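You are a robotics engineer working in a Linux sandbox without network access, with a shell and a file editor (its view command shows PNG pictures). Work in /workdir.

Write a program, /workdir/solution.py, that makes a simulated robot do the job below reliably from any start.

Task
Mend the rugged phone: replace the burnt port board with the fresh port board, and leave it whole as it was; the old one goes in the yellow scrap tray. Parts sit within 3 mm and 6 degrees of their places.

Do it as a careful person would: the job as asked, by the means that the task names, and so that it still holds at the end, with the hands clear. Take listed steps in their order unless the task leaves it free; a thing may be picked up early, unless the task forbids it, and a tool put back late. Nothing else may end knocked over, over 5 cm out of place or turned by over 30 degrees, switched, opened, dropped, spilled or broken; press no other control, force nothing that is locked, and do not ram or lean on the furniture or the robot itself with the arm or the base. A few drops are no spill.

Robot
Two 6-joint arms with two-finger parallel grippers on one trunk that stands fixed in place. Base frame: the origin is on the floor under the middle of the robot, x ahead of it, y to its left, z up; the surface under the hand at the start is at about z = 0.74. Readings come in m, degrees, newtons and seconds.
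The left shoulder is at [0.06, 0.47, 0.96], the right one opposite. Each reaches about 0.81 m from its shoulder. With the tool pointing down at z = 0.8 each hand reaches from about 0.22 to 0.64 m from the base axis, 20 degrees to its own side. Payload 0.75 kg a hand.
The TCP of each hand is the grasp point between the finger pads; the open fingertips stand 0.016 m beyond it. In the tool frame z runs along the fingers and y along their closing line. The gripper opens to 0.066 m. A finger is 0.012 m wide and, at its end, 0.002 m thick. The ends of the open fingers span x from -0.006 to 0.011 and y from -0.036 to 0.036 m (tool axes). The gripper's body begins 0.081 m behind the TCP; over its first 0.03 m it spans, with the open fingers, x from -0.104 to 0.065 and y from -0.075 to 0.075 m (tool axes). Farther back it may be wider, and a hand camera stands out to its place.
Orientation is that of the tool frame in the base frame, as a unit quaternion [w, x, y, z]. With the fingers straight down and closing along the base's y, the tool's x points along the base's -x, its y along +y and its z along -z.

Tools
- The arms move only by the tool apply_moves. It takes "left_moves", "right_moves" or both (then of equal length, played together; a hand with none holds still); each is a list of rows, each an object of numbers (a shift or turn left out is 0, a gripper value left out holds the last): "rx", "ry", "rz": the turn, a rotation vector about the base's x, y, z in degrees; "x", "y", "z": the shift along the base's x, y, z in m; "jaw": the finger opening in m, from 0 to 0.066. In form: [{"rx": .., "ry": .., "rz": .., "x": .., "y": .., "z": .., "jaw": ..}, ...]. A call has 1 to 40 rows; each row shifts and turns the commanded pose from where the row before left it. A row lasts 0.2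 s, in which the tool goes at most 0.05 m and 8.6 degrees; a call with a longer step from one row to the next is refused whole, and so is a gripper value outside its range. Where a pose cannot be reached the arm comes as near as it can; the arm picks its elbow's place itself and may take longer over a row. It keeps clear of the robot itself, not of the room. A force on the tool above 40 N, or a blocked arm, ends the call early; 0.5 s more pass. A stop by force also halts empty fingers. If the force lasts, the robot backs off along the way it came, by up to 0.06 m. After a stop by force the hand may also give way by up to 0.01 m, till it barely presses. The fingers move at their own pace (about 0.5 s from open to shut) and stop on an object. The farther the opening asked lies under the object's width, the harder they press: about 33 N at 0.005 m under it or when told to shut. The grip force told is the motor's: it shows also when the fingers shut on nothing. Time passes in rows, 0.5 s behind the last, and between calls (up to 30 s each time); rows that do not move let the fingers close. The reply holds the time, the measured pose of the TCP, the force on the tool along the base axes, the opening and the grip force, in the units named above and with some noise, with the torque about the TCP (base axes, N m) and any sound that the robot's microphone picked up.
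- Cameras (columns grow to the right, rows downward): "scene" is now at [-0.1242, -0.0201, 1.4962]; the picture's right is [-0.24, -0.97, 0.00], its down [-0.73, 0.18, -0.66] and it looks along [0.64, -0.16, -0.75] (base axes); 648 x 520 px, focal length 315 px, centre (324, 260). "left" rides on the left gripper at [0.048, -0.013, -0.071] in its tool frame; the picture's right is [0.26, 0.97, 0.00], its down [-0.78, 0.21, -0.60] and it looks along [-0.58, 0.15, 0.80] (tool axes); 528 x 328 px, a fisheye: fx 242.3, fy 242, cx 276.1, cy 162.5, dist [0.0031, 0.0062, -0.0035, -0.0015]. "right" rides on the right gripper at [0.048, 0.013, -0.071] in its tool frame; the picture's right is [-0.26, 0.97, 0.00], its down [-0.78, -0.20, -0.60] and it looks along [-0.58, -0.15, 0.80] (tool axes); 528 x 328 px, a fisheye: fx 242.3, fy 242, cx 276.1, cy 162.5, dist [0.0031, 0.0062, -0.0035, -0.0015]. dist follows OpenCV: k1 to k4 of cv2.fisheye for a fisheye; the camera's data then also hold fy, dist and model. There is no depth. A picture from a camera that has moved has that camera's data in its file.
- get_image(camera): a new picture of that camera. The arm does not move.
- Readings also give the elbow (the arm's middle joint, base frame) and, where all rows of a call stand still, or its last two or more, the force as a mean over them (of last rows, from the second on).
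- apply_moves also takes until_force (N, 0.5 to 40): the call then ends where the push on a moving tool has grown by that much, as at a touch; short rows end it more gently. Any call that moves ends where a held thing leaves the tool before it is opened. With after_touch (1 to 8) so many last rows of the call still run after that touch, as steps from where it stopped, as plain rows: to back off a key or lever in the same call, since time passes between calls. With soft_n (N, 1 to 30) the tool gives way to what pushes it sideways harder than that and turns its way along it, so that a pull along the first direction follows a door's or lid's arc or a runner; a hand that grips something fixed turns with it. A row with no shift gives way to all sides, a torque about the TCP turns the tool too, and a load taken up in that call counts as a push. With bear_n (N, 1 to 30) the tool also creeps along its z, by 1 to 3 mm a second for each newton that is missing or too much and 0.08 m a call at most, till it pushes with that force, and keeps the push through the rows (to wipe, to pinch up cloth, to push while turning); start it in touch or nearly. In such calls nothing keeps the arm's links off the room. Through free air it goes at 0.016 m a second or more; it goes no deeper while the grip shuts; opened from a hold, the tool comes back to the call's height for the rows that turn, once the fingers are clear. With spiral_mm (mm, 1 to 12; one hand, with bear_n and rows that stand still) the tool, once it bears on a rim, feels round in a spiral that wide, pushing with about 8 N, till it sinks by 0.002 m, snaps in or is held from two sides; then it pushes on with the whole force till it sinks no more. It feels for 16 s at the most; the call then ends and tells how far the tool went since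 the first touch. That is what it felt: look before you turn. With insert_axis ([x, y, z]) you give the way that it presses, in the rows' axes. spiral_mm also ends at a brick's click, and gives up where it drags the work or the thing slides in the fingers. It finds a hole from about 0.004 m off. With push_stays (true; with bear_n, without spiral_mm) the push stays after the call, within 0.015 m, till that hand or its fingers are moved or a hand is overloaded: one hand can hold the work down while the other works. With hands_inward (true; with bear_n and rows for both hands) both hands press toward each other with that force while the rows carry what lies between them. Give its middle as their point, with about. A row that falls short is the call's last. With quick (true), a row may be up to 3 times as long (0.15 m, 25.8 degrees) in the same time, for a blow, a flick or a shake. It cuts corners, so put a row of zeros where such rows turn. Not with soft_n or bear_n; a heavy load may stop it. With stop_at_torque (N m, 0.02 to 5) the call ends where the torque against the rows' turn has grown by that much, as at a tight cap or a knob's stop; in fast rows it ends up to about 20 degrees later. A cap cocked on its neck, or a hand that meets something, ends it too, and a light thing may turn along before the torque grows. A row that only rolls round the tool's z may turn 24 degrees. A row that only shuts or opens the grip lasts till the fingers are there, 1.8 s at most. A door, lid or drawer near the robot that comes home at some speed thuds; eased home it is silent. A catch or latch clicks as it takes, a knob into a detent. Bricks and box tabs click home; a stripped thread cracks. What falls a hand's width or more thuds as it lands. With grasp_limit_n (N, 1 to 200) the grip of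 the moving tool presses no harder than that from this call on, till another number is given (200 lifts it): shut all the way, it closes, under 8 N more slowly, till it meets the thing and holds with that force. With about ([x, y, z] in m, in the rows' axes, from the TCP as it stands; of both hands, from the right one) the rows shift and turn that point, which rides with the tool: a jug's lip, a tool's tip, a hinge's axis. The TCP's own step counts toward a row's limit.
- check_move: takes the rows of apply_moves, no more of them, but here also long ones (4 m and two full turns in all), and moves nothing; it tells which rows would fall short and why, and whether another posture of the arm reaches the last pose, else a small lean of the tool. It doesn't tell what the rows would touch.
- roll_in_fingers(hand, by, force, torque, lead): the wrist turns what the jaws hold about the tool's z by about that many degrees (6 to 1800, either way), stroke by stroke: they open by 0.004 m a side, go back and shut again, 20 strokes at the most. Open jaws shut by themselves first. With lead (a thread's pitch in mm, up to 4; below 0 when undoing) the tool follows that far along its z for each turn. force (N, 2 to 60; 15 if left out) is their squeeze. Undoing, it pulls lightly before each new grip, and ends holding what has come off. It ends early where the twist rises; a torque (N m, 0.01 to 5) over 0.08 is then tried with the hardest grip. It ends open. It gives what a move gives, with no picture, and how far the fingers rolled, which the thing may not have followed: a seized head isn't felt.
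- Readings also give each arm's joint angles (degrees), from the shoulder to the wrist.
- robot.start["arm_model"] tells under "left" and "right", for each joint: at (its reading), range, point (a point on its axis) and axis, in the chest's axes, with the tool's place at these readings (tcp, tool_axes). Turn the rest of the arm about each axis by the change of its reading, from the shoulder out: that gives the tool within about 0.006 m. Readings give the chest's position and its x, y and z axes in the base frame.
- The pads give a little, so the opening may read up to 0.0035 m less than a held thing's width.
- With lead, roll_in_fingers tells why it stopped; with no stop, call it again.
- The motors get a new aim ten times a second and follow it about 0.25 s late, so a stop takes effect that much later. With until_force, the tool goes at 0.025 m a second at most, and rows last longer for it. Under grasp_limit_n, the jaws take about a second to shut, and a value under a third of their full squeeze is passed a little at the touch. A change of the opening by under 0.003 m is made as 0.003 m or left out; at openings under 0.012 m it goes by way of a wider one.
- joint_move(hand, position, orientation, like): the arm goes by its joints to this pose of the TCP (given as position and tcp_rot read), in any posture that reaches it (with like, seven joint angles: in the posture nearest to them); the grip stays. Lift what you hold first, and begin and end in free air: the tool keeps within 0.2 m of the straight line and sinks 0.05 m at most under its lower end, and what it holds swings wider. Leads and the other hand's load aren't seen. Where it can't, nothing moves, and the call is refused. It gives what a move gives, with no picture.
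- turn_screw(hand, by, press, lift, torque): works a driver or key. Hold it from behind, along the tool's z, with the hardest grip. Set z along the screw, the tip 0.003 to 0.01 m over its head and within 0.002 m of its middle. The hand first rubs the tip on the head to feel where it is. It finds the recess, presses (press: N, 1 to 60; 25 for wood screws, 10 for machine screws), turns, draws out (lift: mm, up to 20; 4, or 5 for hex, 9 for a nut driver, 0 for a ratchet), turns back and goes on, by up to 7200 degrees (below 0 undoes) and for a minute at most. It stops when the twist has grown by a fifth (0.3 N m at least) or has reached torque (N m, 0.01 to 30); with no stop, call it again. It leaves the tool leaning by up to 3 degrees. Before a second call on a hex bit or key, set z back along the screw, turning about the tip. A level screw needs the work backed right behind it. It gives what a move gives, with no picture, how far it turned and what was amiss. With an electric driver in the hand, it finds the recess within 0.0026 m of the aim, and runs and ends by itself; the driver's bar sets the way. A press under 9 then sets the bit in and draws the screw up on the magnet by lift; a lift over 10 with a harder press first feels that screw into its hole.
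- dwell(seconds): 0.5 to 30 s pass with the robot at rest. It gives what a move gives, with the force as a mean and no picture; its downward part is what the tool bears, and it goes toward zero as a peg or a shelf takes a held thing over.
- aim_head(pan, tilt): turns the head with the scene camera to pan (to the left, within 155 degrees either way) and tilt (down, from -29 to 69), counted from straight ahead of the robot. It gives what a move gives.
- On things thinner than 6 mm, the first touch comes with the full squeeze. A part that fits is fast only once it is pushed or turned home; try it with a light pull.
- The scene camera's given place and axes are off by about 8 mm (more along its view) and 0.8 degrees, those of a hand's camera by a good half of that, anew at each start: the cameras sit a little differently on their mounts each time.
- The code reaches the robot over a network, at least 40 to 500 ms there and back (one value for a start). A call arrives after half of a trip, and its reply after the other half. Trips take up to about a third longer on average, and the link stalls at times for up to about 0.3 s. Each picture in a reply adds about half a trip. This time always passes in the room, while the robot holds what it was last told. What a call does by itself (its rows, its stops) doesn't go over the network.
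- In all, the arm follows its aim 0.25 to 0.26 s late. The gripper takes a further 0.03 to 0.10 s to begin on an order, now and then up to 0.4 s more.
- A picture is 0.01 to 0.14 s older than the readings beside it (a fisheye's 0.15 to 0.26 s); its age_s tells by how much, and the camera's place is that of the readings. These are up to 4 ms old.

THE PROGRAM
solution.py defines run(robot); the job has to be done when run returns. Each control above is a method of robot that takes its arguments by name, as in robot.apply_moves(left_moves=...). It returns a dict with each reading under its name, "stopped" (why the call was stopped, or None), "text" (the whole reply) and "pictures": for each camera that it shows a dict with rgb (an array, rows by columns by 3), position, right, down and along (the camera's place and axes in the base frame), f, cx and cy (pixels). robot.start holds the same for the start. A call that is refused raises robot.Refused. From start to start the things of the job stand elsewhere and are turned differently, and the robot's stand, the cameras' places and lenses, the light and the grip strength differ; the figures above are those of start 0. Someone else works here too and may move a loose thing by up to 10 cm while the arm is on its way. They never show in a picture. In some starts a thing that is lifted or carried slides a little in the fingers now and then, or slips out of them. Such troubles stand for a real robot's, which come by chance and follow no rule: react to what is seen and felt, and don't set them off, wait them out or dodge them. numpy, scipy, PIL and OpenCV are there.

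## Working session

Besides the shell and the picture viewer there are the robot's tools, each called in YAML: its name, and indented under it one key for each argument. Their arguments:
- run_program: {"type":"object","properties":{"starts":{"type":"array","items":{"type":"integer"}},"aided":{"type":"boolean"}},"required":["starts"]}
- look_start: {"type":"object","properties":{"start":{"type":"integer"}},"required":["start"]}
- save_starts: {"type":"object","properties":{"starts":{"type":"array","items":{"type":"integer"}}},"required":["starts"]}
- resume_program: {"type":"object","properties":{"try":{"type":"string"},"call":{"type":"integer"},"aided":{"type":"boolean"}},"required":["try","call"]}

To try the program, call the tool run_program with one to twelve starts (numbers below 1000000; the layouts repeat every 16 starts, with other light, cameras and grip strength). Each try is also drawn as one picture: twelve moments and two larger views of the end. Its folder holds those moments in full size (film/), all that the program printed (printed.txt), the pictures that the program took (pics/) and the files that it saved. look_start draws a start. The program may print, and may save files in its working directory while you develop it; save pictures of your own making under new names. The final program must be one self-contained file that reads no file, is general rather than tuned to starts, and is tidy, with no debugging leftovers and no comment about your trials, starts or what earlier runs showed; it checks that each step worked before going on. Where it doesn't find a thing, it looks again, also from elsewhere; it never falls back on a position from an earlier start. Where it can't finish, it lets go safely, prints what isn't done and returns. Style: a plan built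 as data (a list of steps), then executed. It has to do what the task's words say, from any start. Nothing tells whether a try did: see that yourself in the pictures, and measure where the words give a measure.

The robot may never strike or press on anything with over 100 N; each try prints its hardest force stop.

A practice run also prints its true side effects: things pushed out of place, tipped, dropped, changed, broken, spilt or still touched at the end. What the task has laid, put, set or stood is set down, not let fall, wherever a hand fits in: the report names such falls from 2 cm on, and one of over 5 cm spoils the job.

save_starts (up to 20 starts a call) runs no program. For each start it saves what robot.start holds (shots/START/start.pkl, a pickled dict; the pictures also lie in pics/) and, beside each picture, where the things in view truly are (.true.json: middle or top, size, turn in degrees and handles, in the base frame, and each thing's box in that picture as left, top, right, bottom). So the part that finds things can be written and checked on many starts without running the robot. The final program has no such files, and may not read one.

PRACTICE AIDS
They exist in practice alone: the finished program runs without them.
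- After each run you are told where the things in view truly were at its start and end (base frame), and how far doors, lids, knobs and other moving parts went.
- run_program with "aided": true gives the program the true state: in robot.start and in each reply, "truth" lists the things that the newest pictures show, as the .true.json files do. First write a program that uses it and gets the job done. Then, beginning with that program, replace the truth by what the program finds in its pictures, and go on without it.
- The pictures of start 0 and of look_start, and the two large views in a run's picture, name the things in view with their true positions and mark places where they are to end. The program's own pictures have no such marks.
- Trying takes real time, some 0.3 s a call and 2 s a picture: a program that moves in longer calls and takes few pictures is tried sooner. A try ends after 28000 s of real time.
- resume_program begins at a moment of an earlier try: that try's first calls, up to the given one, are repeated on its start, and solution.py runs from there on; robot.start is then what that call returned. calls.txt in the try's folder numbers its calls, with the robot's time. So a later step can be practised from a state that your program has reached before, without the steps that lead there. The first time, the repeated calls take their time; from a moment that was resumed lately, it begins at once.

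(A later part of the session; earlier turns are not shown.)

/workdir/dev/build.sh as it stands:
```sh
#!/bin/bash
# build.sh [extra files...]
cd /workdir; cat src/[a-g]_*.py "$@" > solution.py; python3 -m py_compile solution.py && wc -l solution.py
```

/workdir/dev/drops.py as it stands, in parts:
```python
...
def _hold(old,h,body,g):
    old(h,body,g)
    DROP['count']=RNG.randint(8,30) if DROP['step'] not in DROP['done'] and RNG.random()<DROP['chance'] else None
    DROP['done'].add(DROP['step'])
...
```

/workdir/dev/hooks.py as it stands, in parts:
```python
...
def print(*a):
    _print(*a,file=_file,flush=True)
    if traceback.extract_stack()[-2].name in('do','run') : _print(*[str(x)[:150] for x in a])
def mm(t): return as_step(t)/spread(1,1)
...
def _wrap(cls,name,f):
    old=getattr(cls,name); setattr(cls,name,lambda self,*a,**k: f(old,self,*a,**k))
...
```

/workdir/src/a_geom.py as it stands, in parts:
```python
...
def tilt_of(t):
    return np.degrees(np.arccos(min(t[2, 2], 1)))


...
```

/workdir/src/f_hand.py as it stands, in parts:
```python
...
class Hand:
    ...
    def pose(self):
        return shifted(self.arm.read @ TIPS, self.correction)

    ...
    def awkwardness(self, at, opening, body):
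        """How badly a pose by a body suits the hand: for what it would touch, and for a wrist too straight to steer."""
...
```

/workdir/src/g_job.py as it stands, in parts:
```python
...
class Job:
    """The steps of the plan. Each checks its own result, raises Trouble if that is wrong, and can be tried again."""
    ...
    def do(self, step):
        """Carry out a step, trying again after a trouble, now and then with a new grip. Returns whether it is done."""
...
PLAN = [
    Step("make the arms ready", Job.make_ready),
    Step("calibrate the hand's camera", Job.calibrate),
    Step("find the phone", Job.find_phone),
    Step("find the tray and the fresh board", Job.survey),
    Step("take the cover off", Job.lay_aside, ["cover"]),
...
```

```bash
cd /workdir && grep -v "   refit " runs/076_start178/log.txt | cut -c1-190 | sed -n 4,40p
```

```text
== take the battery out (t=130, call 6)
  137 #9 L1 find tips [-139.1  -50.5  111.6] dc [-0.2 -0.6  0.1  0.   0.3  0.4] hold:0.69/272 phon:0.83/565 cove:1.00/264 tray:0.98/139 boar:1.00/120 fres:0.86/124
      locate battery [ 440.5 -185.   747.5    0.   -18.7    5.7]
      GRASP None [ -0. -39.   4.] 90 cost 47 awk 64 tilt 0
  145 #12 L2 examine tips [-68.6 -88.8  45.7] dc [-3.7  1.8 -0.2  0.4 -0.5  0.2] hold:0.85/282 phon:0.85/632 cove:0.99/141 spea:0.94/79 burn:0.83/47 tray:0.67/135 boar:0.92/59 fres:0.65/94
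  148 #14 L3 examine tips [ -42.7 -128.4   43.4] dc [ 0.2  0.3 -0.   0.1  0.2 -0.1] hold:0.68/259 phon:0.82/678 cove:0.85/272 spea:0.77/81 burn:0.66/67 tray:0.79/90 boar:0.86/50 fres:0.72/78
         refit_askew battery 0.80/0 [-69.1 -52.5  -2.9   0.4 -17.7   5.7] [([0.43, -0.188, 0.753], -174.0, 18)]
      GRASP battery [ -0. -39.   2.] 90 cost 27 awk 0 tilt 18
  156 #18 L4 pick_up tips [-72.6 -88.6  60.7] dc [ 2.5  0.2  1.2 -1.6  0.9 -0.1] hold:0.93/331 phon:0.86/775 cove:0.99/195 spea:0.94/80 burn:0.85/55 tray:0.73/102 boar:1.00/79 fres:0.97/69 b
  159 #20 L5 pick_up tips [-68.2 -90.1  13.8] dc [ 0.   0.7  0.  -0.   0.   0.1] hold:0.94/268 phon:0.78/526 cove:0.99/189 spea:0.85/80 burn:0.70/54 tray:0.95/61 boar:0.91/56 fres:0.62/80 ba
         settle H-1.4,-1.4,-1.6,-0.1 -> [-0.8 -1.2 -0.5 -0.2  0.1  0.1] wind 0.3
  160 #22 L6 pick_up tips [-68.9 -90.7  12.8] dc [-0.  -0.2  0.  -0.   0.   0. ] hold:0.94/268 phon:0.79/512 cove:0.99/195 spea:0.86/81 burn:0.70/54 tray:1.00/60 boar:0.91/56 fres:0.62/78 ba
  163 #24 L7 pick_up tips [-67.1 -91.6   1.8] dc [ 0.5  0.6  0.2  0.1 -0.1  0.1] hold:0.96/260 phon:0.80/457 cove:0.95/196 spea:0.91/81 burn:0.74/43 tray:0.79/77 boar:0.60/50 fres:0.48/84 ba
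         settle H1.9,0.3,-0.0,-0.1 H1.9,0.7,-0.0,0.2 1.5,0.7,0.9,0.1 -> [ 1.  -0.1  0.7  0.1 -0.3  0. ] wind 1.1
         settle H0.6,-0.3,-1.4,-0.1 H-0.5,0.4,-0.9,-0.1 H-0.5,-1.2,-0.8,-0.2 -> [-0.5  0.2  0.6  0.1  0.   0.1] wind 0.7
  175 #34 L8 hold tips [-66.  -90.3  -0.9] dc [-0.2 -0.3 -0.1 -0.1  0.1 -0.1] hold:0.94/257 phon:0.74/438 cove:0.95/193 spea:0.89/80 burn:0.61/23 tray:0.91/58 boar:0.83/48 fres:0.62/50 batt:
  178 #36 L9 pick_up tips [-67. -91.  11.] dc [-0.3 -0.4  0.  -0.1  0.1  0. ] batt:1.00/399 hold:0.93/253 phon:0.78/385 cove:1.00/196 spea:0.85/80 burn:0.61/33 tray:0.87/53 boar:0.92/53 fres
         held [ -0.2 -39.8   1.7] at [-69.9 -51.4   9.1   0.3 -17.5   5.3] w 0.0473 [([0.429, -0.186, 0.765], -175.0, 17)]
  183 #39 L10 look_round tips [-109.4 -180.9   35.3] dc [-0.4 -1.5  0.1  1.5  0.2  0.3] batt:0.84/399 hold:0.93/209 phon:0.71/390 cove:0.86/263 spea:0.84/81 burn:0.85/52 tray:0.99/79 boar:0.
         held [ -0.2 -39.8   1.7] at [-109.  -141.1   34.6    1.5   -0.3   -0.1] w 0.0473 [([0.392, -0.276, 0.79], 180.0, 2)]
  186 #41 L11 lower tips [-111.  -181.8   -1.2] dc [ 0.1  0.2  0.1  0.2  0.2 -0. ] batt:1.00/399 hold:0.97/228 phon:0.56/335 cove:0.85/196 burn:0.67/15 tray:0.99/88 boar:0.38/39 fres:0.40/10
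         held [ -0.2 -39.8   1.7] at [-110.7 -142.    -2.9    0.2    0.4   -0.1] w 0.0473 [([0.389, -0.277, 0.753], 180.0, 1)]
  188 #43 L12 lower tips [-110.8 -180.2   -8.4] dc [-0.1  0.1  0.   0.   0.   0. ] batt:1.00/399 hold:0.99/205 phon:0.51/255 cove:0.83/193 tray:0.98/92 boar:0.03/37 fres:0.46/102
         held [ -0.2 -39.8   1.7] at [-110.9 -140.4  -10.2   -0.1    0.2    0.4] w 0.0473 [([0.389, -0.275, 0.745], -180.0, 0)]
         RELEASE battery [ 0.    0.   -0.19 -0.09  0.2   0.  ]
  192 #46 L13 set_down tips [-111.1 -180.3   48.1] dc [ 0.1 -0.4  0.1 -0.3 -0.1 -0.1] hold:0.95/297 phon:0.77/497 cove:0.85/310 spea:0.84/80 burn:0.82/61 tray:0.99/116 boar:0.98/85 fres:0.50
```

```bash
cd /workdir && cat > dev/batdrops.py <<'E'


def _grasp_on(old,h,body):
    g=old(h,body)
    if g and body.name: print('      GRASP',body.name,mm(g.pose)[:3].round(0),g.yaw,'cost',g.cost,'awk %.0f'%h.awkwardness(body.pose@g.pose,g.opening,body),'tilt %.0f'%tilt_of(body.pose))
    return g
_wrap(Hand,'grasp_on',_grasp_on)
_console=_print; _print=lambda *a,**k: _console(*a,**k) if k or 'DEV' in str(a[0]) else None
def main(robot):
    j=Job(robot); DROP['chance']=0
    for step in PLAN[:5]: assert j.do(step)
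    DROP['chance']=1; out=[]
    for k in range(3):
        for step in (PLAN[5],PLAN[10]):
            DROP['done'].clear(); t=j.arm.time
            ok=j.do(step); out.append(f'{j.arm.time-t:.0f}')
            if not ok: _console('FAILED',out); return
    _console('OK',out)
E
sed -i 's/RNG.randint(8,30)/RNG.randint(8,28)/' dev/drops.py; dev/build.sh dev/hooks.py dev/drops.py dev/batdrops.py
```

```text
1820 solution.py
```

run_program:
  starts: [1,2,3,4,7,8,10,11,13,14]
  aided: true

```text
start 1: the program ran to its end; ended at 642 s after 451 calls; force stops 0; side effects: none; picture: runs/077_start1/film.png
truly, at the start (base frame, m): fresh port board middle [0.348, -0.057, 0.756], turned 169.0 degrees; orange back cover middle [0.5, -0.116, 0.768], turned 180.0 degrees; yellow scrap tray top [0.37, -0.181, 0.744], turned 174.0 degrees; board rest middle [0.348, -0.057, 0.746], turned 169.0 degrees; yellow scrap tray middle [0.37, -0.181, 0.752], turned 174.0 degrees; rugged phone middle [0.5, -0.135, 0.759], turned 180.0 degrees; leaflet middle [0.505, -0.464, 0.873], turned -175.0 degrees
truly, at the end (base frame, m): fresh port board middle [0.348, -0.057, 0.756], turned 169.0 degrees; speaker module middle [0.483, -0.073, 0.762], turned 180.0 degrees; large battery middle [0.5, -0.117, 0.762], turned -180.0 degrees; orange back cover middle [0.499, -0.291, 0.751], turned 90.0 degrees; burnt port board middle [0.5, -0.073, 0.761], turned 180.0 degrees; yellow scrap tray top [0.37, -0.181, 0.744], turned 174.0 degrees; rugged phone middle [0.5, -0.135, 0.759], turned 180.0 degrees; yellow scrap tray middle [0.37, -0.181, 0.752], turned 174.0 degrees; board rest middle [0.348, -0.057, 0.746], turned 169.0 degrees; leaflet middle [0.505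, -0.464, 0.873], turned -175.0 degrees; yellow plug middle [0.822, -0.133, 0.745], turned -180.0 degrees; yellow lead middle [0.85, -0.042, 0.743]; yellow plug middle [0.878, -0.133, 0.745], turned 180.0 degrees; blue plug middle [0.922, -0.129, 0.744], turned -180.0 degrees
OK ['84', '86', '89', '83', '96', '131']

start 2: the program ran to its end; ended at 636 s after 461 calls; force stops 0; side effects: none; picture: runs/077_start2/film.png
truly, at the start (base frame, m): fresh port board middle [0.354, -0.047, 0.756], turned -153.0 degrees; orange back cover middle [0.5, -0.116, 0.768], turned 180.0 degrees; yellow scrap tray top [0.357, -0.163, 0.744], turned -176.0 degrees; leaflet middle [0.527, -0.493, 0.873], turned -174.0 degrees; board rest middle [0.354, -0.047, 0.746], turned -153.0 degrees; yellow scrap tray middle [0.357, -0.163, 0.752], turned -176.0 degrees; rugged phone middle [0.5, -0.135, 0.759], turned 180.0 degrees
truly, at the end (base frame, m): fresh port board middle [0.354, -0.047, 0.756], turned -153.0 degrees; speaker module middle [0.484, -0.073, 0.762], turned 180.0 degrees; large battery middle [0.501, -0.117, 0.762], turned -180.0 degrees; orange back cover middle [0.501, -0.292, 0.751], turned 90.0 degrees; burnt port board middle [0.5, -0.073, 0.761], turned 180.0 degrees; yellow scrap tray top [0.357, -0.163, 0.744], turned -176.0 degrees; rugged phone middle [0.5, -0.135, 0.759], turned 180.0 degrees; yellow scrap tray middle [0.357, -0.163, 0.752], turned -176.0 degrees; board rest middle [0.354, -0.047, 0.746], turned -153.0 degrees; yellow plug middle [0.822, -0.133, 0.745], turned -180.0 degrees; leaflet middle [0.527, -0.493, 0.873], turned -174.0 degrees; yellow lead middle [0.85, -0.042, 0.743]; yellow plug middle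 [0.878, -0.133, 0.745], turned 180.0 degrees; blue plug middle [0.922, -0.129, 0.744], turned -180.0 degrees
OK ['86', '96', '88', '88', '88', '106']

start 3: the program ran to its end; ended at 635 s after 449 calls; force stops 0; side effects: none; picture: runs/077_start3/film.png
truly, at the start (base frame, m): fresh port board middle [0.418, -0.067, 0.756], turned 163.0 degrees; orange back cover middle [0.55, -0.166, 0.768], turned 180.0 degrees; yellow scrap tray top [0.4, -0.255, 0.744], turned -180.0 degrees; board rest middle [0.418, -0.067, 0.746], turned 163.0 degrees; yellow scrap tray middle [0.4, -0.255, 0.752], turned -180.0 degrees; rugged phone middle [0.55, -0.185, 0.759], turned 180.0 degrees; leaflet middle [0.571, -0.526, 0.873], turned -172.0 degrees
truly, at the end (base frame, m): fresh port board middle [0.418, -0.067, 0.756], turned 163.0 degrees; speaker module middle [0.534, -0.123, 0.762], turned -180.0 degrees; large battery middle [0.55, -0.167, 0.762], turned 180.0 degrees; orange back cover middle [0.421, -0.159, 0.751], turned 89.0 degrees; burnt port board middle [0.55, -0.123, 0.761], turned -180.0 degrees; yellow scrap tray top [0.4, -0.255, 0.744], turned -180.0 degrees; rugged phone middle [0.55, -0.185, 0.759], turned 180.0 degrees; yellow scrap tray middle [0.4, -0.255, 0.752], turned -180.0 degrees; board rest middle [0.418, -0.067, 0.746], turned 163.0 degrees; leaflet middle [0.571, -0.526, 0.873], turned -172.0 degrees; yellow plug middle [0.872, -0.183, 0.745], turned -180.0 degrees; yellow lead middle [0.9, -0.092, 0.743]; yellow plug middle [0.928, -0.183, 0.745], turned 180.0 degrees; blue plug middle [0.972, -0.179, 0.744], turned -180.0 degrees
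OK ['88', '81', '78', '90', '91', '126']

start 4: the program ran to its end; ended at 882 s after 522 calls; force stops 0; side effects: none; picture: runs/077_start4/film.png
truly, at the start (base frame, m): fresh port board middle [0.337, -0.024, 0.756], turned 173.0 degrees; orange back cover middle [0.5, -0.116, 0.768], turned 180.0 degrees; yellow scrap tray top [0.35, -0.205, 0.744], turned -180.0 degrees; leaflet middle [0.515, -0.484, 0.873], turned 176.0 degrees; board rest middle [0.337, -0.024, 0.746], turned 173.0 degrees; yellow scrap tray middle [0.35, -0.205, 0.752], turned -180.0 degrees; rugged phone middle [0.5, -0.135, 0.759], turned 180.0 degrees
truly, at the end (base frame, m): fresh port board middle [0.337, -0.024, 0.756], turned 173.0 degrees; speaker module middle [0.483, -0.073, 0.762], turned 180.0 degrees; large battery middle [0.5, -0.117, 0.762], turned 180.0 degrees; orange back cover middle [0.37, -0.108, 0.751], turned 90.0 degrees; burnt port board middle [0.499, -0.073, 0.761], turned -180.0 degrees; yellow scrap tray top [0.35, -0.205, 0.744], turned -180.0 degrees; rugged phone middle [0.5, -0.135, 0.759], turned 180.0 degrees; yellow scrap tray middle [0.35, -0.205, 0.752], turned -180.0 degrees; board rest middle [0.337, -0.024, 0.746], turned 173.0 degrees; leaflet middle [0.515, -0.484, 0.873], turned 176.0 degrees; yellow plug middle [0.822, -0.133, 0.745], turned -180.0 degrees; yellow lead middle [0.85, -0.042, 0.743]; yellow plug middle [0.878, -0.133, 0.745], turned 180.0 degrees; blue plug middle [0.922, -0.129, 0.744], turned -180.0 degrees
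OK ['104', '106', '96', '124', '123', '177']

start 7: the program ran to its end; ended at 930 s after 550 calls; force stops 0; side effects: none; picture: runs/077_start7/film.png
truly, at the start (base frame, m): fresh port board middle [0.329, -0.042, 0.756], turned -175.0 degrees; orange back cover middle [0.5, -0.116, 0.768], turned 180.0 degrees; yellow scrap tray top [0.35, -0.205, 0.744], turned -180.0 degrees; board rest middle [0.329, -0.042, 0.746], turned -175.0 degrees; leaflet middle [0.536, -0.478, 0.873], turned 173.0 degrees; yellow scrap tray middle [0.35, -0.205, 0.752], turned -180.0 degrees; rugged phone middle [0.5, -0.135, 0.759], turned 180.0 degrees
truly, at the end (base frame, m): fresh port board middle [0.329, -0.042, 0.756], turned -175.0 degrees; speaker module middle [0.483, -0.073, 0.762], turned 180.0 degrees; large battery middle [0.5, -0.117, 0.762], turned -180.0 degrees; orange back cover middle [0.502, -0.29, 0.751], turned 91.0 degrees; burnt port board middle [0.5, -0.073, 0.761], turned -180.0 degrees; yellow scrap tray top [0.35, -0.205, 0.744], turned 180.0 degrees; rugged phone middle [0.5, -0.135, 0.759], turned -180.0 degrees; yellow scrap tray middle [0.35, -0.205, 0.752], turned 180.0 degrees; board rest middle [0.329, -0.042, 0.746], turned -175.0 degrees; leaflet middle [0.536, -0.478, 0.873], turned 173.0 degrees; yellow plug middle [0.822, -0.133, 0.745], turned -180.0 degrees; yellow lead middle [0.85, -0.042, 0.743]; yellow plug middle [0.878, -0.133, 0.745], turned 180.0 degrees; blue plug middle [0.922, -0.129, 0.744], turned -180.0 degrees
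OK ['103', '102', '143', '109', '107', '275']

start 8: the program ran to its end; ended at 800 s after 583 calls; force stops 0; side effects: none; picture: runs/077_start8/film.png
truly, at the start (base frame, m): fresh port board middle [0.374, -0.074, 0.756], turned -177.0 degrees; orange back cover middle [0.5, -0.116, 0.768], turned 180.0 degrees; yellow scrap tray top [0.35, -0.205, 0.744], turned -180.0 degrees; leaflet middle [0.497, -0.483, 0.873], turned 176.0 degrees; yellow scrap tray middle [0.35, -0.205, 0.752], turned -180.0 degrees; board rest middle [0.374, -0.074, 0.746], turned -177.0 degrees; rugged phone middle [0.5, -0.135, 0.759], turned 180.0 degrees
truly, at the end (base frame, m): fresh port board middle [0.374, -0.074, 0.756], turned -177.0 degrees; speaker module middle [0.483, -0.074, 0.762], turned -180.0 degrees; large battery middle [0.5, -0.117, 0.762], turned -180.0 degrees; orange back cover middle [0.506, -0.296, 0.751], turned 90.0 degrees; burnt port board middle [0.5, -0.074, 0.761], turned 180.0 degrees; yellow scrap tray top [0.343, -0.2, 0.744], turned -180.0 degrees; rugged phone middle [0.5, -0.135, 0.759], turned -180.0 degrees; board rest middle [0.374, -0.074, 0.746], turned -177.0 degrees; yellow scrap tray middle [0.343, -0.2, 0.752], turned -180.0 degrees; leaflet middle [0.497, -0.483, 0.873], turned 176.0 degrees; yellow plug middle [0.822, -0.133, 0.745], turned -180.0 degrees; yellow lead middle [0.85, -0.042, 0.743]; yellow plug middle [0.878, -0.133, 0.745], turned 180.0 degrees; blue plug middle [0.922, -0.129, 0.744], turned -180.0 degrees
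OK ['128', '129', '85', '111', '96', '174']

start 10: the program ran to its end; ended at 1054 s after 561 calls; force stops 1, the hardest at 56 N; side effects: rugged scrap tipped; rugged scrap was pushed out of place; rugged scrap is still touched; picture: runs/077_start10/film.png
truly, at the start (base frame, m): fresh port board middle [0.32, -0.049, 0.756], turned 169.0 degrees; orange back cover middle [0.5, -0.116, 0.768], turned 180.0 degrees; yellow scrap tray top [0.374, -0.181, 0.744], turned 112.0 degrees; leaflet middle [0.511, -0.468, 0.873], turned 178.0 degrees; board rest middle [0.32, -0.049, 0.746], turned 169.0 degrees; yellow scrap tray middle [0.374, -0.181, 0.752], turned 112.0 degrees; rugged phone middle [0.5, -0.135, 0.759], turned 180.0 degrees
truly, at the end (base frame, m): fresh port board middle [0.32, -0.049, 0.756], turned 169.0 degrees; speaker module middle [0.483, -0.073, 0.762], turned -179.0 degrees; large battery middle [0.423, -0.13, 0.751], turned 180.0 degrees; orange back cover middle [0.498, -0.292, 0.751], turned 89.0 degrees; burnt port board middle [0.5, -0.073, 0.761], turned -179.0 degrees; yellow scrap tray top [0.357, -0.145, 0.823], turned 90.0 degrees; yellow scrap tray middle [0.363, -0.145, 0.83], turned 90.0 degrees; rugged phone middle [0.5, -0.135, 0.759], turned -180.0 degrees; board rest middle [0.32, -0.049, 0.746], turned 169.0 degrees; leaflet middle [0.511, -0.468, 0.873], turned 178.0 degrees; yellow plug middle [0.822, -0.133, 0.745], turned -180.0 degrees
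FAILED ['102', '183', '106', '92', '430']

start 11: the program ran to its end; ended at 674 s after 439 calls; force stops 0; side effects: none; picture: runs/077_start11/film.png
truly, at the start (base frame, m): fresh port board middle [0.323, -0.102, 0.756], turned 168.0 degrees; orange back cover middle [0.5, -0.116, 0.768], turned 180.0 degrees; yellow scrap tray top [0.35, -0.205, 0.744], turned -180.0 degrees; leaflet middle [0.501, -0.423, 0.873], turned 165.0 degrees; board rest middle [0.323, -0.102, 0.746], turned 168.0 degrees; yellow scrap tray middle [0.35, -0.205, 0.752], turned -180.0 degrees; rugged phone middle [0.5, -0.135, 0.759], turned 180.0 degrees
truly, at the end (base frame, m): fresh port board middle [0.323, -0.102, 0.756], turned 168.0 degrees; speaker module middle [0.482, -0.073, 0.762], turned -180.0 degrees; large battery middle [0.499, -0.117, 0.762], turned -180.0 degrees; orange back cover middle [0.372, -0.019, 0.751], turned 75.0 degrees; burnt port board middle [0.499, -0.073, 0.761], turned -180.0 degrees; yellow scrap tray top [0.35, -0.205, 0.744], turned -180.0 degrees; rugged phone middle [0.5, -0.135, 0.759], turned -180.0 degrees; yellow scrap tray middle [0.35, -0.205, 0.752], turned -180.0 degrees; board rest middle [0.323, -0.102, 0.746], turned 168.0 degrees; leaflet middle [0.501, -0.423, 0.873], turned 165.0 degrees; yellow plug middle [0.822, -0.133, 0.745], turned -180.0 degrees; yellow lead middle [0.85, -0.042, 0.743]; yellow plug middle [0.878, -0.133, 0.745], turned 180.0 degrees; blue plug middle [0.922, -0.129, 0.744], turned -180.0 degrees
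OK ['98', '148', '92', '99', '51', '101']

start 13: the program ran to its end; ended at 652 s after 468 calls; force stops 0; side effects: none; picture: runs/077_start13/film.png
truly, at the start (base frame, m): fresh port board middle [0.333, -0.074, 0.756], turned 155.0 degrees; orange back cover middle [0.5, -0.166, 0.768], turned 180.0 degrees; yellow scrap tray top [0.35, -0.255, 0.744], turned -180.0 degrees; board rest middle [0.333, -0.074, 0.746], turned 155.0 degrees; leaflet middle [0.501, -0.518, 0.873], turned 178.0 degrees; yellow scrap tray middle [0.35, -0.255, 0.752], turned -180.0 degrees; rugged phone middle [0.5, -0.185, 0.759], turned 180.0 degrees
truly, at the end (base frame, m): fresh port board middle [0.333, -0.074, 0.756], turned 155.0 degrees; speaker module middle [0.484, -0.123, 0.762], turned -180.0 degrees; large battery middle [0.5, -0.167, 0.762], turned 180.0 degrees; orange back cover middle [0.612, -0.287, 0.751], turned -180.0 degrees; burnt port board middle [0.5, -0.123, 0.761], turned -180.0 degrees; yellow scrap tray top [0.35, -0.256, 0.744], turned 180.0 degrees; rugged phone middle [0.5, -0.185, 0.759], turned -180.0 degrees; yellow scrap tray middle [0.35, -0.256, 0.752], turned 180.0 degrees; board rest middle [0.333, -0.074, 0.746], turned 155.0 degrees; leaflet middle [0.501, -0.518, 0.873], turned 178.0 degrees; yellow plug middle [0.822, -0.183, 0.745], turned -180.0 degrees; yellow lead middle [0.85, -0.092, 0.743]; yellow plug middle [0.878, -0.183, 0.745], turned 180.0 degrees; blue plug middle [0.922, -0.179, 0.744], turned -180.0 degrees
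OK ['92', '86', '88', '89', '82', '141']

start 14: the program ran to its end; ended at 686 s after 428 calls; force stops 0; side effects: none; picture: runs/077_start14/film.png
truly, at the start (base frame, m): fresh port board middle [0.328, -0.08, 0.756], turned -174.0 degrees; orange back cover middle [0.5, -0.116, 0.768], turned 180.0 degrees; yellow scrap tray top [0.35, -0.205, 0.744], turned -180.0 degrees; leaflet middle [0.517, -0.459, 0.873], turned -179.0 degrees; yellow scrap tray middle [0.35, -0.205, 0.752], turned -180.0 degrees; board rest middle [0.328, -0.08, 0.746], turned -174.0 degrees; rugged phone middle [0.5, -0.135, 0.759], turned 180.0 degrees
truly, at the end (base frame, m): fresh port board middle [0.328, -0.08, 0.756], turned -174.0 degrees; speaker module middle [0.483, -0.073, 0.762], turned 180.0 degrees; large battery middle [0.5, -0.117, 0.762], turned -180.0 degrees; orange back cover middle [0.501, -0.29, 0.751], turned 90.0 degrees; burnt port board middle [0.5, -0.073, 0.761], turned 180.0 degrees; yellow scrap tray top [0.35, -0.205, 0.744], turned -180.0 degrees; rugged phone middle [0.5, -0.135, 0.759], turned 180.0 degrees; yellow scrap tray middle [0.35, -0.205, 0.752], turned -180.0 degrees; board rest middle [0.328, -0.08, 0.746], turned -174.0 degrees; leaflet middle [0.517, -0.459, 0.873], turned -179.0 degrees; yellow plug middle [0.822, -0.133, 0.745], turned -180.0 degrees; yellow lead middle [0.85, -0.042, 0.743]; yellow plug middle [0.878, -0.133, 0.745], turned 180.0 degrees; blue plug middle [0.922, -0.129, 0.744], turned -180.0 degrees
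OK ['105', '102', '96', '89', '103', '110']
```

```bash
cd /workdir && awk '/^== take the battery/{n++} n>=3' runs/077_start10/log.txt | grep -v "   refit \|settle\|held \[\|push" | cut -c1-200 | sed -n 8,60p; grep -h "GRASP" runs/077_start*/log.txt | awk '{for(i=1;i<=NF;i++) if($i=="awk" && $(i+1)>5) print}' | sort | uniq -c | cut -c1-120
```

```text
  651 #397 L125 pick_up tips [ 0.1  4.7 19.4] dc [-0.  -0.  -0.1 -0.   0.1 -0.1] batt:1.00/395 hold:0.98/131 phon:0.83/399 spea:0.92/26 burn:0.71/28 tray:0.89/44
      DROP battery at [ 1. 17. 33. -0. -0.  0.] w 0.0
      lose battery
take the battery out: the battery slipped out of the fingers
  669 #406 L126 find tips [-89.9  17.1 107.6] dc [ 0.1 -1.2 -0.2  0.1 -0.1  0.1] hold:0.98/368 phon:0.71/985 spea:0.60/88 burn:0.71/68 tray:0.97/165 cove:0.99/147
      locate battery [ 505.1 -105.9  757.    -0.    -0.     3.4]
  678 #409 L127 examine tips [ 5.9  7.4 47.8] dc [-0.3  1.2  0.4 -0.   0.1  0. ] hold:1.00/193 phon:0.80/546 spea:0.74/53 burn:0.72/61 tray:0.94/54 boar:1.00/39
  681 #411 L128 examine tips [ 28.8 -36.   45. ] dc [ 0.5 -0.  -0.1 -0.   0.1 -0. ] hold:0.97/210 phon:0.81/694 spea:0.93/55 burn:0.67/46 tray:0.85/55
         refit_askew battery 0.92/0 [ 5.  19.   9.4  1.  -4.5  3.2] [([0.505, -0.116, 0.765], -177.0, 4)]
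      FOUND battery [ 505.4 -105.8  759.4    1.    -4.5    3.8] [([0.505, -0.116, 0.765], -177.0, 4)]
      GRASP battery [  0. -12.   2.] 90 cost 0 awk 0 tilt 5
  687 #414 L129 pick_up tips [ 1.5  9.1 48.9] dc [-0.6 -0.   0.4 -0.1 -0.1  0. ] hold:1.00/175 phon:0.84/497 spea:0.71/42 burn:0.92/52 tray:0.75/51 boar:1.00/16 batt:0.96/206
  690 #416 L130 pick_up tips [ 5.3  7.5 26.7] dc [ 0.   0.  -0.3 -0.1 -0.   0. ] hold:0.99/166 phon:0.80/467 spea:0.86/43 burn:0.93/41 tray:0.81/42 batt:0.89/206
  692 #418 L131 pick_up tips [ 3.7  6.7 26.6] dc [-0.   0.1  0.1  0.   0.  -0. ] hold:0.98/168 phon:0.81/479 spea:0.85/40 burn:0.90/40 tray:0.70/43 batt:0.91/206
  695 #420 L132 pick_up tips [ 6.4  7.9 16. ] dc [ 0.5  0.3  0.3  0.1 -0.2 -0. ] hold:1.00/160 phon:0.76/448 spea:0.93/41 burn:0.83/42 tray:0.85/34 batt:0.89/206
  705 #427 L133 hold tips [ 4.4  6.9 11. ] dc [-0.4 -0.3 -0.1 -0.   0.1  0. ] hold:1.00/135 phon:0.75/420 spea:0.93/44 burn:0.88/43 tray:0.82/28 batt:0.84/189
  708 #429 L134 pick_up tips [ 2.7  6.1 21.5] dc [ 0.1 -0.  -0.1 -0.   0.  -0. ] batt:1.00/394 hold:0.99/131 phon:0.78/321 spea:0.96/25 burn:0.88/24 tray:0.72/43
       STOP stopped in row 8 (right hand): the held thing left the tool; the commanded pose is now the measured one
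      lose battery
take the battery out: the battery slipped out of the fingers
  724 #437 L135 find tips [-147.   -62.7  111.4] dc [ 0.9 -2.  -0.6  0.2 -0.1  0.1] hold:0.68/222 phon:0.67/581 tray:0.88/258 boar:1.00/72 fres:0.83/71 cove:1.00/334
      locate battery [ 440.3 -140.4  756.6   -5.8  -28.     6.1]
  734 #440 L136 examine tips [-64.2   1.7  48.8] dc [-1.2  1.3 -0.1  0.1  1.2 -0.2] hold:0.75/209 phon:0.88/717 spea:0.94/70 tray:0.96/110 boar:1.00/39
  737 #442 L137 examine tips [-35.4 -35.5  49.1] dc [ 0.8  0.5  0.2 -0.1  0.  -0. ] hold:0.93/245 phon:0.84/844 spea:0.89/79 burn:0.88/82 tray:0.79/77 boar:1.00/23 cove:0.98/56
         refit_askew battery 0.73/0 [-58.7 -13.1   6.5   2.7 -42.7   9.3] [([0.438, -0.149, 0.76], -170.0, 43)]
      FOUND battery [ 442.1 -139.2  756.5    3.   -42.7   10. ] [([0.438, -0.149, 0.76], -170.0, 43)]
      GRASP battery [  0. -12.   2.] 90 cost 0 awk 232 tilt 43
  748 #445 L138 pick_up tips [-82.4 -24.9  72.4] dc [-3.5  0.9 -0.1 -1.7 -0.2  0.2] hold:0.98/217 phon:0.83/718 spea:0.86/73 burn:0.69/52 tray:0.67/27 boar:1.00/17 batt:1.00/140
  752 #447 L139 pick_up tips [-68.5 -25.4  18.1] dc [-0.2  0.3 -0.3 -0.1  0.1  0. ] hold:0.98/134 phon:0.76/491 spea:0.73/73 burn:0.59/39 tray:0.89/61 boar:1.00/40 fres:0.69/48 batt:0.96/156
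       STOP stopped in row 4 (right hand): the force on the tool passed its limit at 56 N (the readings are from after the stop); the commanded pose is now the measured one
take the battery out: the arm was stopped in row 4 (right hand): the force on the tool passed its limit at 56 N (the readings are from after the stop); the commanded pose is now the measured one
      GRASP battery [  0. -12.   2.] 90 cost 0 awk 236 tilt 43
  770 #458 L140 pick_up tips [-80.6 -30.   68.3] dc [ 0.5  0.1 -0.  -0.  -0.2  0.1] hold:0.62/218 phon:0.84/709 spea:0.84/74 burn:0.66/50 tray:0.00/26 boar:0.00/16 batt:0.04/141
      lose battery
take the battery out: the battery isn't where it was
  778 #462 L141 find tips [-153.8  -20.9  110.9] dc [ 3.1 -3.4  1.   2.  -0.9 -0.1] hold:0.49/300 phon:0.50/924 spea:0.06/52 burn:0.16/51 tray:0.06/178 boar:0.05/82 fres:0.00/84 cove:0.99/200
      locate battery [ 426.6 -145.6  760.5  -17.4   10.8  -92.4]
  786 #465 L142 examine tips [-97.1 -20.2  52.8] dc [-0.2  0.7 -0.1 -0.   0.2 -0. ] hold:0.64/198 phon:0.67/680 tray:0.01/94 cove:0.96/107
  790 #467 L143 examine tips [-137.5  -34.6   54.2] dc [ 0.1 -0.5  0.1  0.  -0.   0.1] hold:0.77/176 phon:0.60/657 tray:0.04/128 boar:0.00/62 fres:0.02/43 cove:0.95/232
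         refit_askew battery 0.25/0 [-69.2 -20.8  -3.9  10.2 -10.8 -90. ] [([0.423, -0.13, 0.751], 180.0, 14)]
  799 #470 L144 find tips [-111.6  -94.2  110.5] dc [-0.1  0.3 -0.1 -0.3  0.1 -0.1] hold:0.60/397 phon:0.86/913 spea:0.84/73 burn:0.74/54 tray:0.03/196 cove:0.99/321
      locate battery [ 495.6 -115.8  763.1    8.8   -8.8    4.5]
  808 #473 L145 examine tips [-4.1 -1.3 46.6] dc [-0.1  1.9 -0.1  0.  -0.1 -0.1] hold:0.61/200 phon:0.64/516 spea:0.81/47 burn:0.81/64 tray:0.02/66
  812 #475 L146 examine tips [ 20.  -43.6  45.4] dc [ 0.1  0.1 -0.2 -0.1  0.1  0. ] hold:0.64/240 phon:0.56/620 spea:0.31/55 burn:0.58/43 tray:0.00/38
         refit_askew battery 0.17/0 [ 8.4 13.2  5.2 15.5  6.3  6.8] 
  824 #478 L147 find tips [-122.9   50.5  110.1] dc [-0.8 -1.8  0.5 -0.  -0.2  0. ] hold:0.28/371 phon:0.23/676 tray:0.00/140 boar:0.90/73 fres:0.98/57 cove:0.99/395
      locate battery [ 417.1 -114.8  760.2   -0.5    4.3    0.7]
  836 #481 L148 examine tips [-84.7  -9.   46. ] dc [ 0.2  0.8 -0.5  0.2  0.2  0.1] hold:0.89/204 phon:0.88/763 spea:0.91/65 tray:0.00/62 boar:0.09/44
  839 #483 L149 examine tips [-61.8 -50.4  46.5] dc [ 0.6  0.3  0.1 -0.1  0.   0. ] hold:0.70/296 phon:0.79/865 spea:0.93/80 burn:0.81/59 tray:0.05/86 boar:0.09/34 cove:0.85/94
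         refit_askew battery 0.54/0 [-76.5   5.1  -4.1  -0.2 -13.6  -0.3] [([0.423, -0.13, 0.751], 180.0, 14)]
      FOUND battery [ 424.1 -121.1  745.9   -0.1  -13.6    0.5] [([0.423, -0.13, 0.751], 180.0, 14)]
      GRASP battery [  0. -12.   2.] 90 cost 0 awk 17 tilt 14
  848 #486 L150 pick_up tips [-87.8  -3.2  56.3] dc [-1.   0.2  0.6 -0.4  0.2  0.1] hold:0.97/195 phon:0.86/764 spea:0.90/68 tray:0.05/83 boar:0.28/18 batt:0.42/186
      1       GRASP battery [  0. -12.   2.] 90 cost 0 awk 13 tilt 13
      1       GRASP battery [  0. -12.   2.] 90 cost 0 awk 17 tilt 14
      1       GRASP battery [  0. -12.   2.] 90 cost 0 awk 19 tilt 13
      1       GRASP battery [  0. -12.   2.] 90 cost 0 awk 232 tilt 43
      1       GRASP battery [  0. -12.   2.] 90 cost 0 awk 236 tilt 43
      1       GRASP battery [  0. -12.   2.] 90 cost 0 awk 25 tilt 14
      1       GRASP battery [ -0. -39.   2.] 270 cost 62 awk 24 tilt 35
      1       GRASP battery [ -0. -39.   2.] 90 cost 27 awk 47 tilt 35
```

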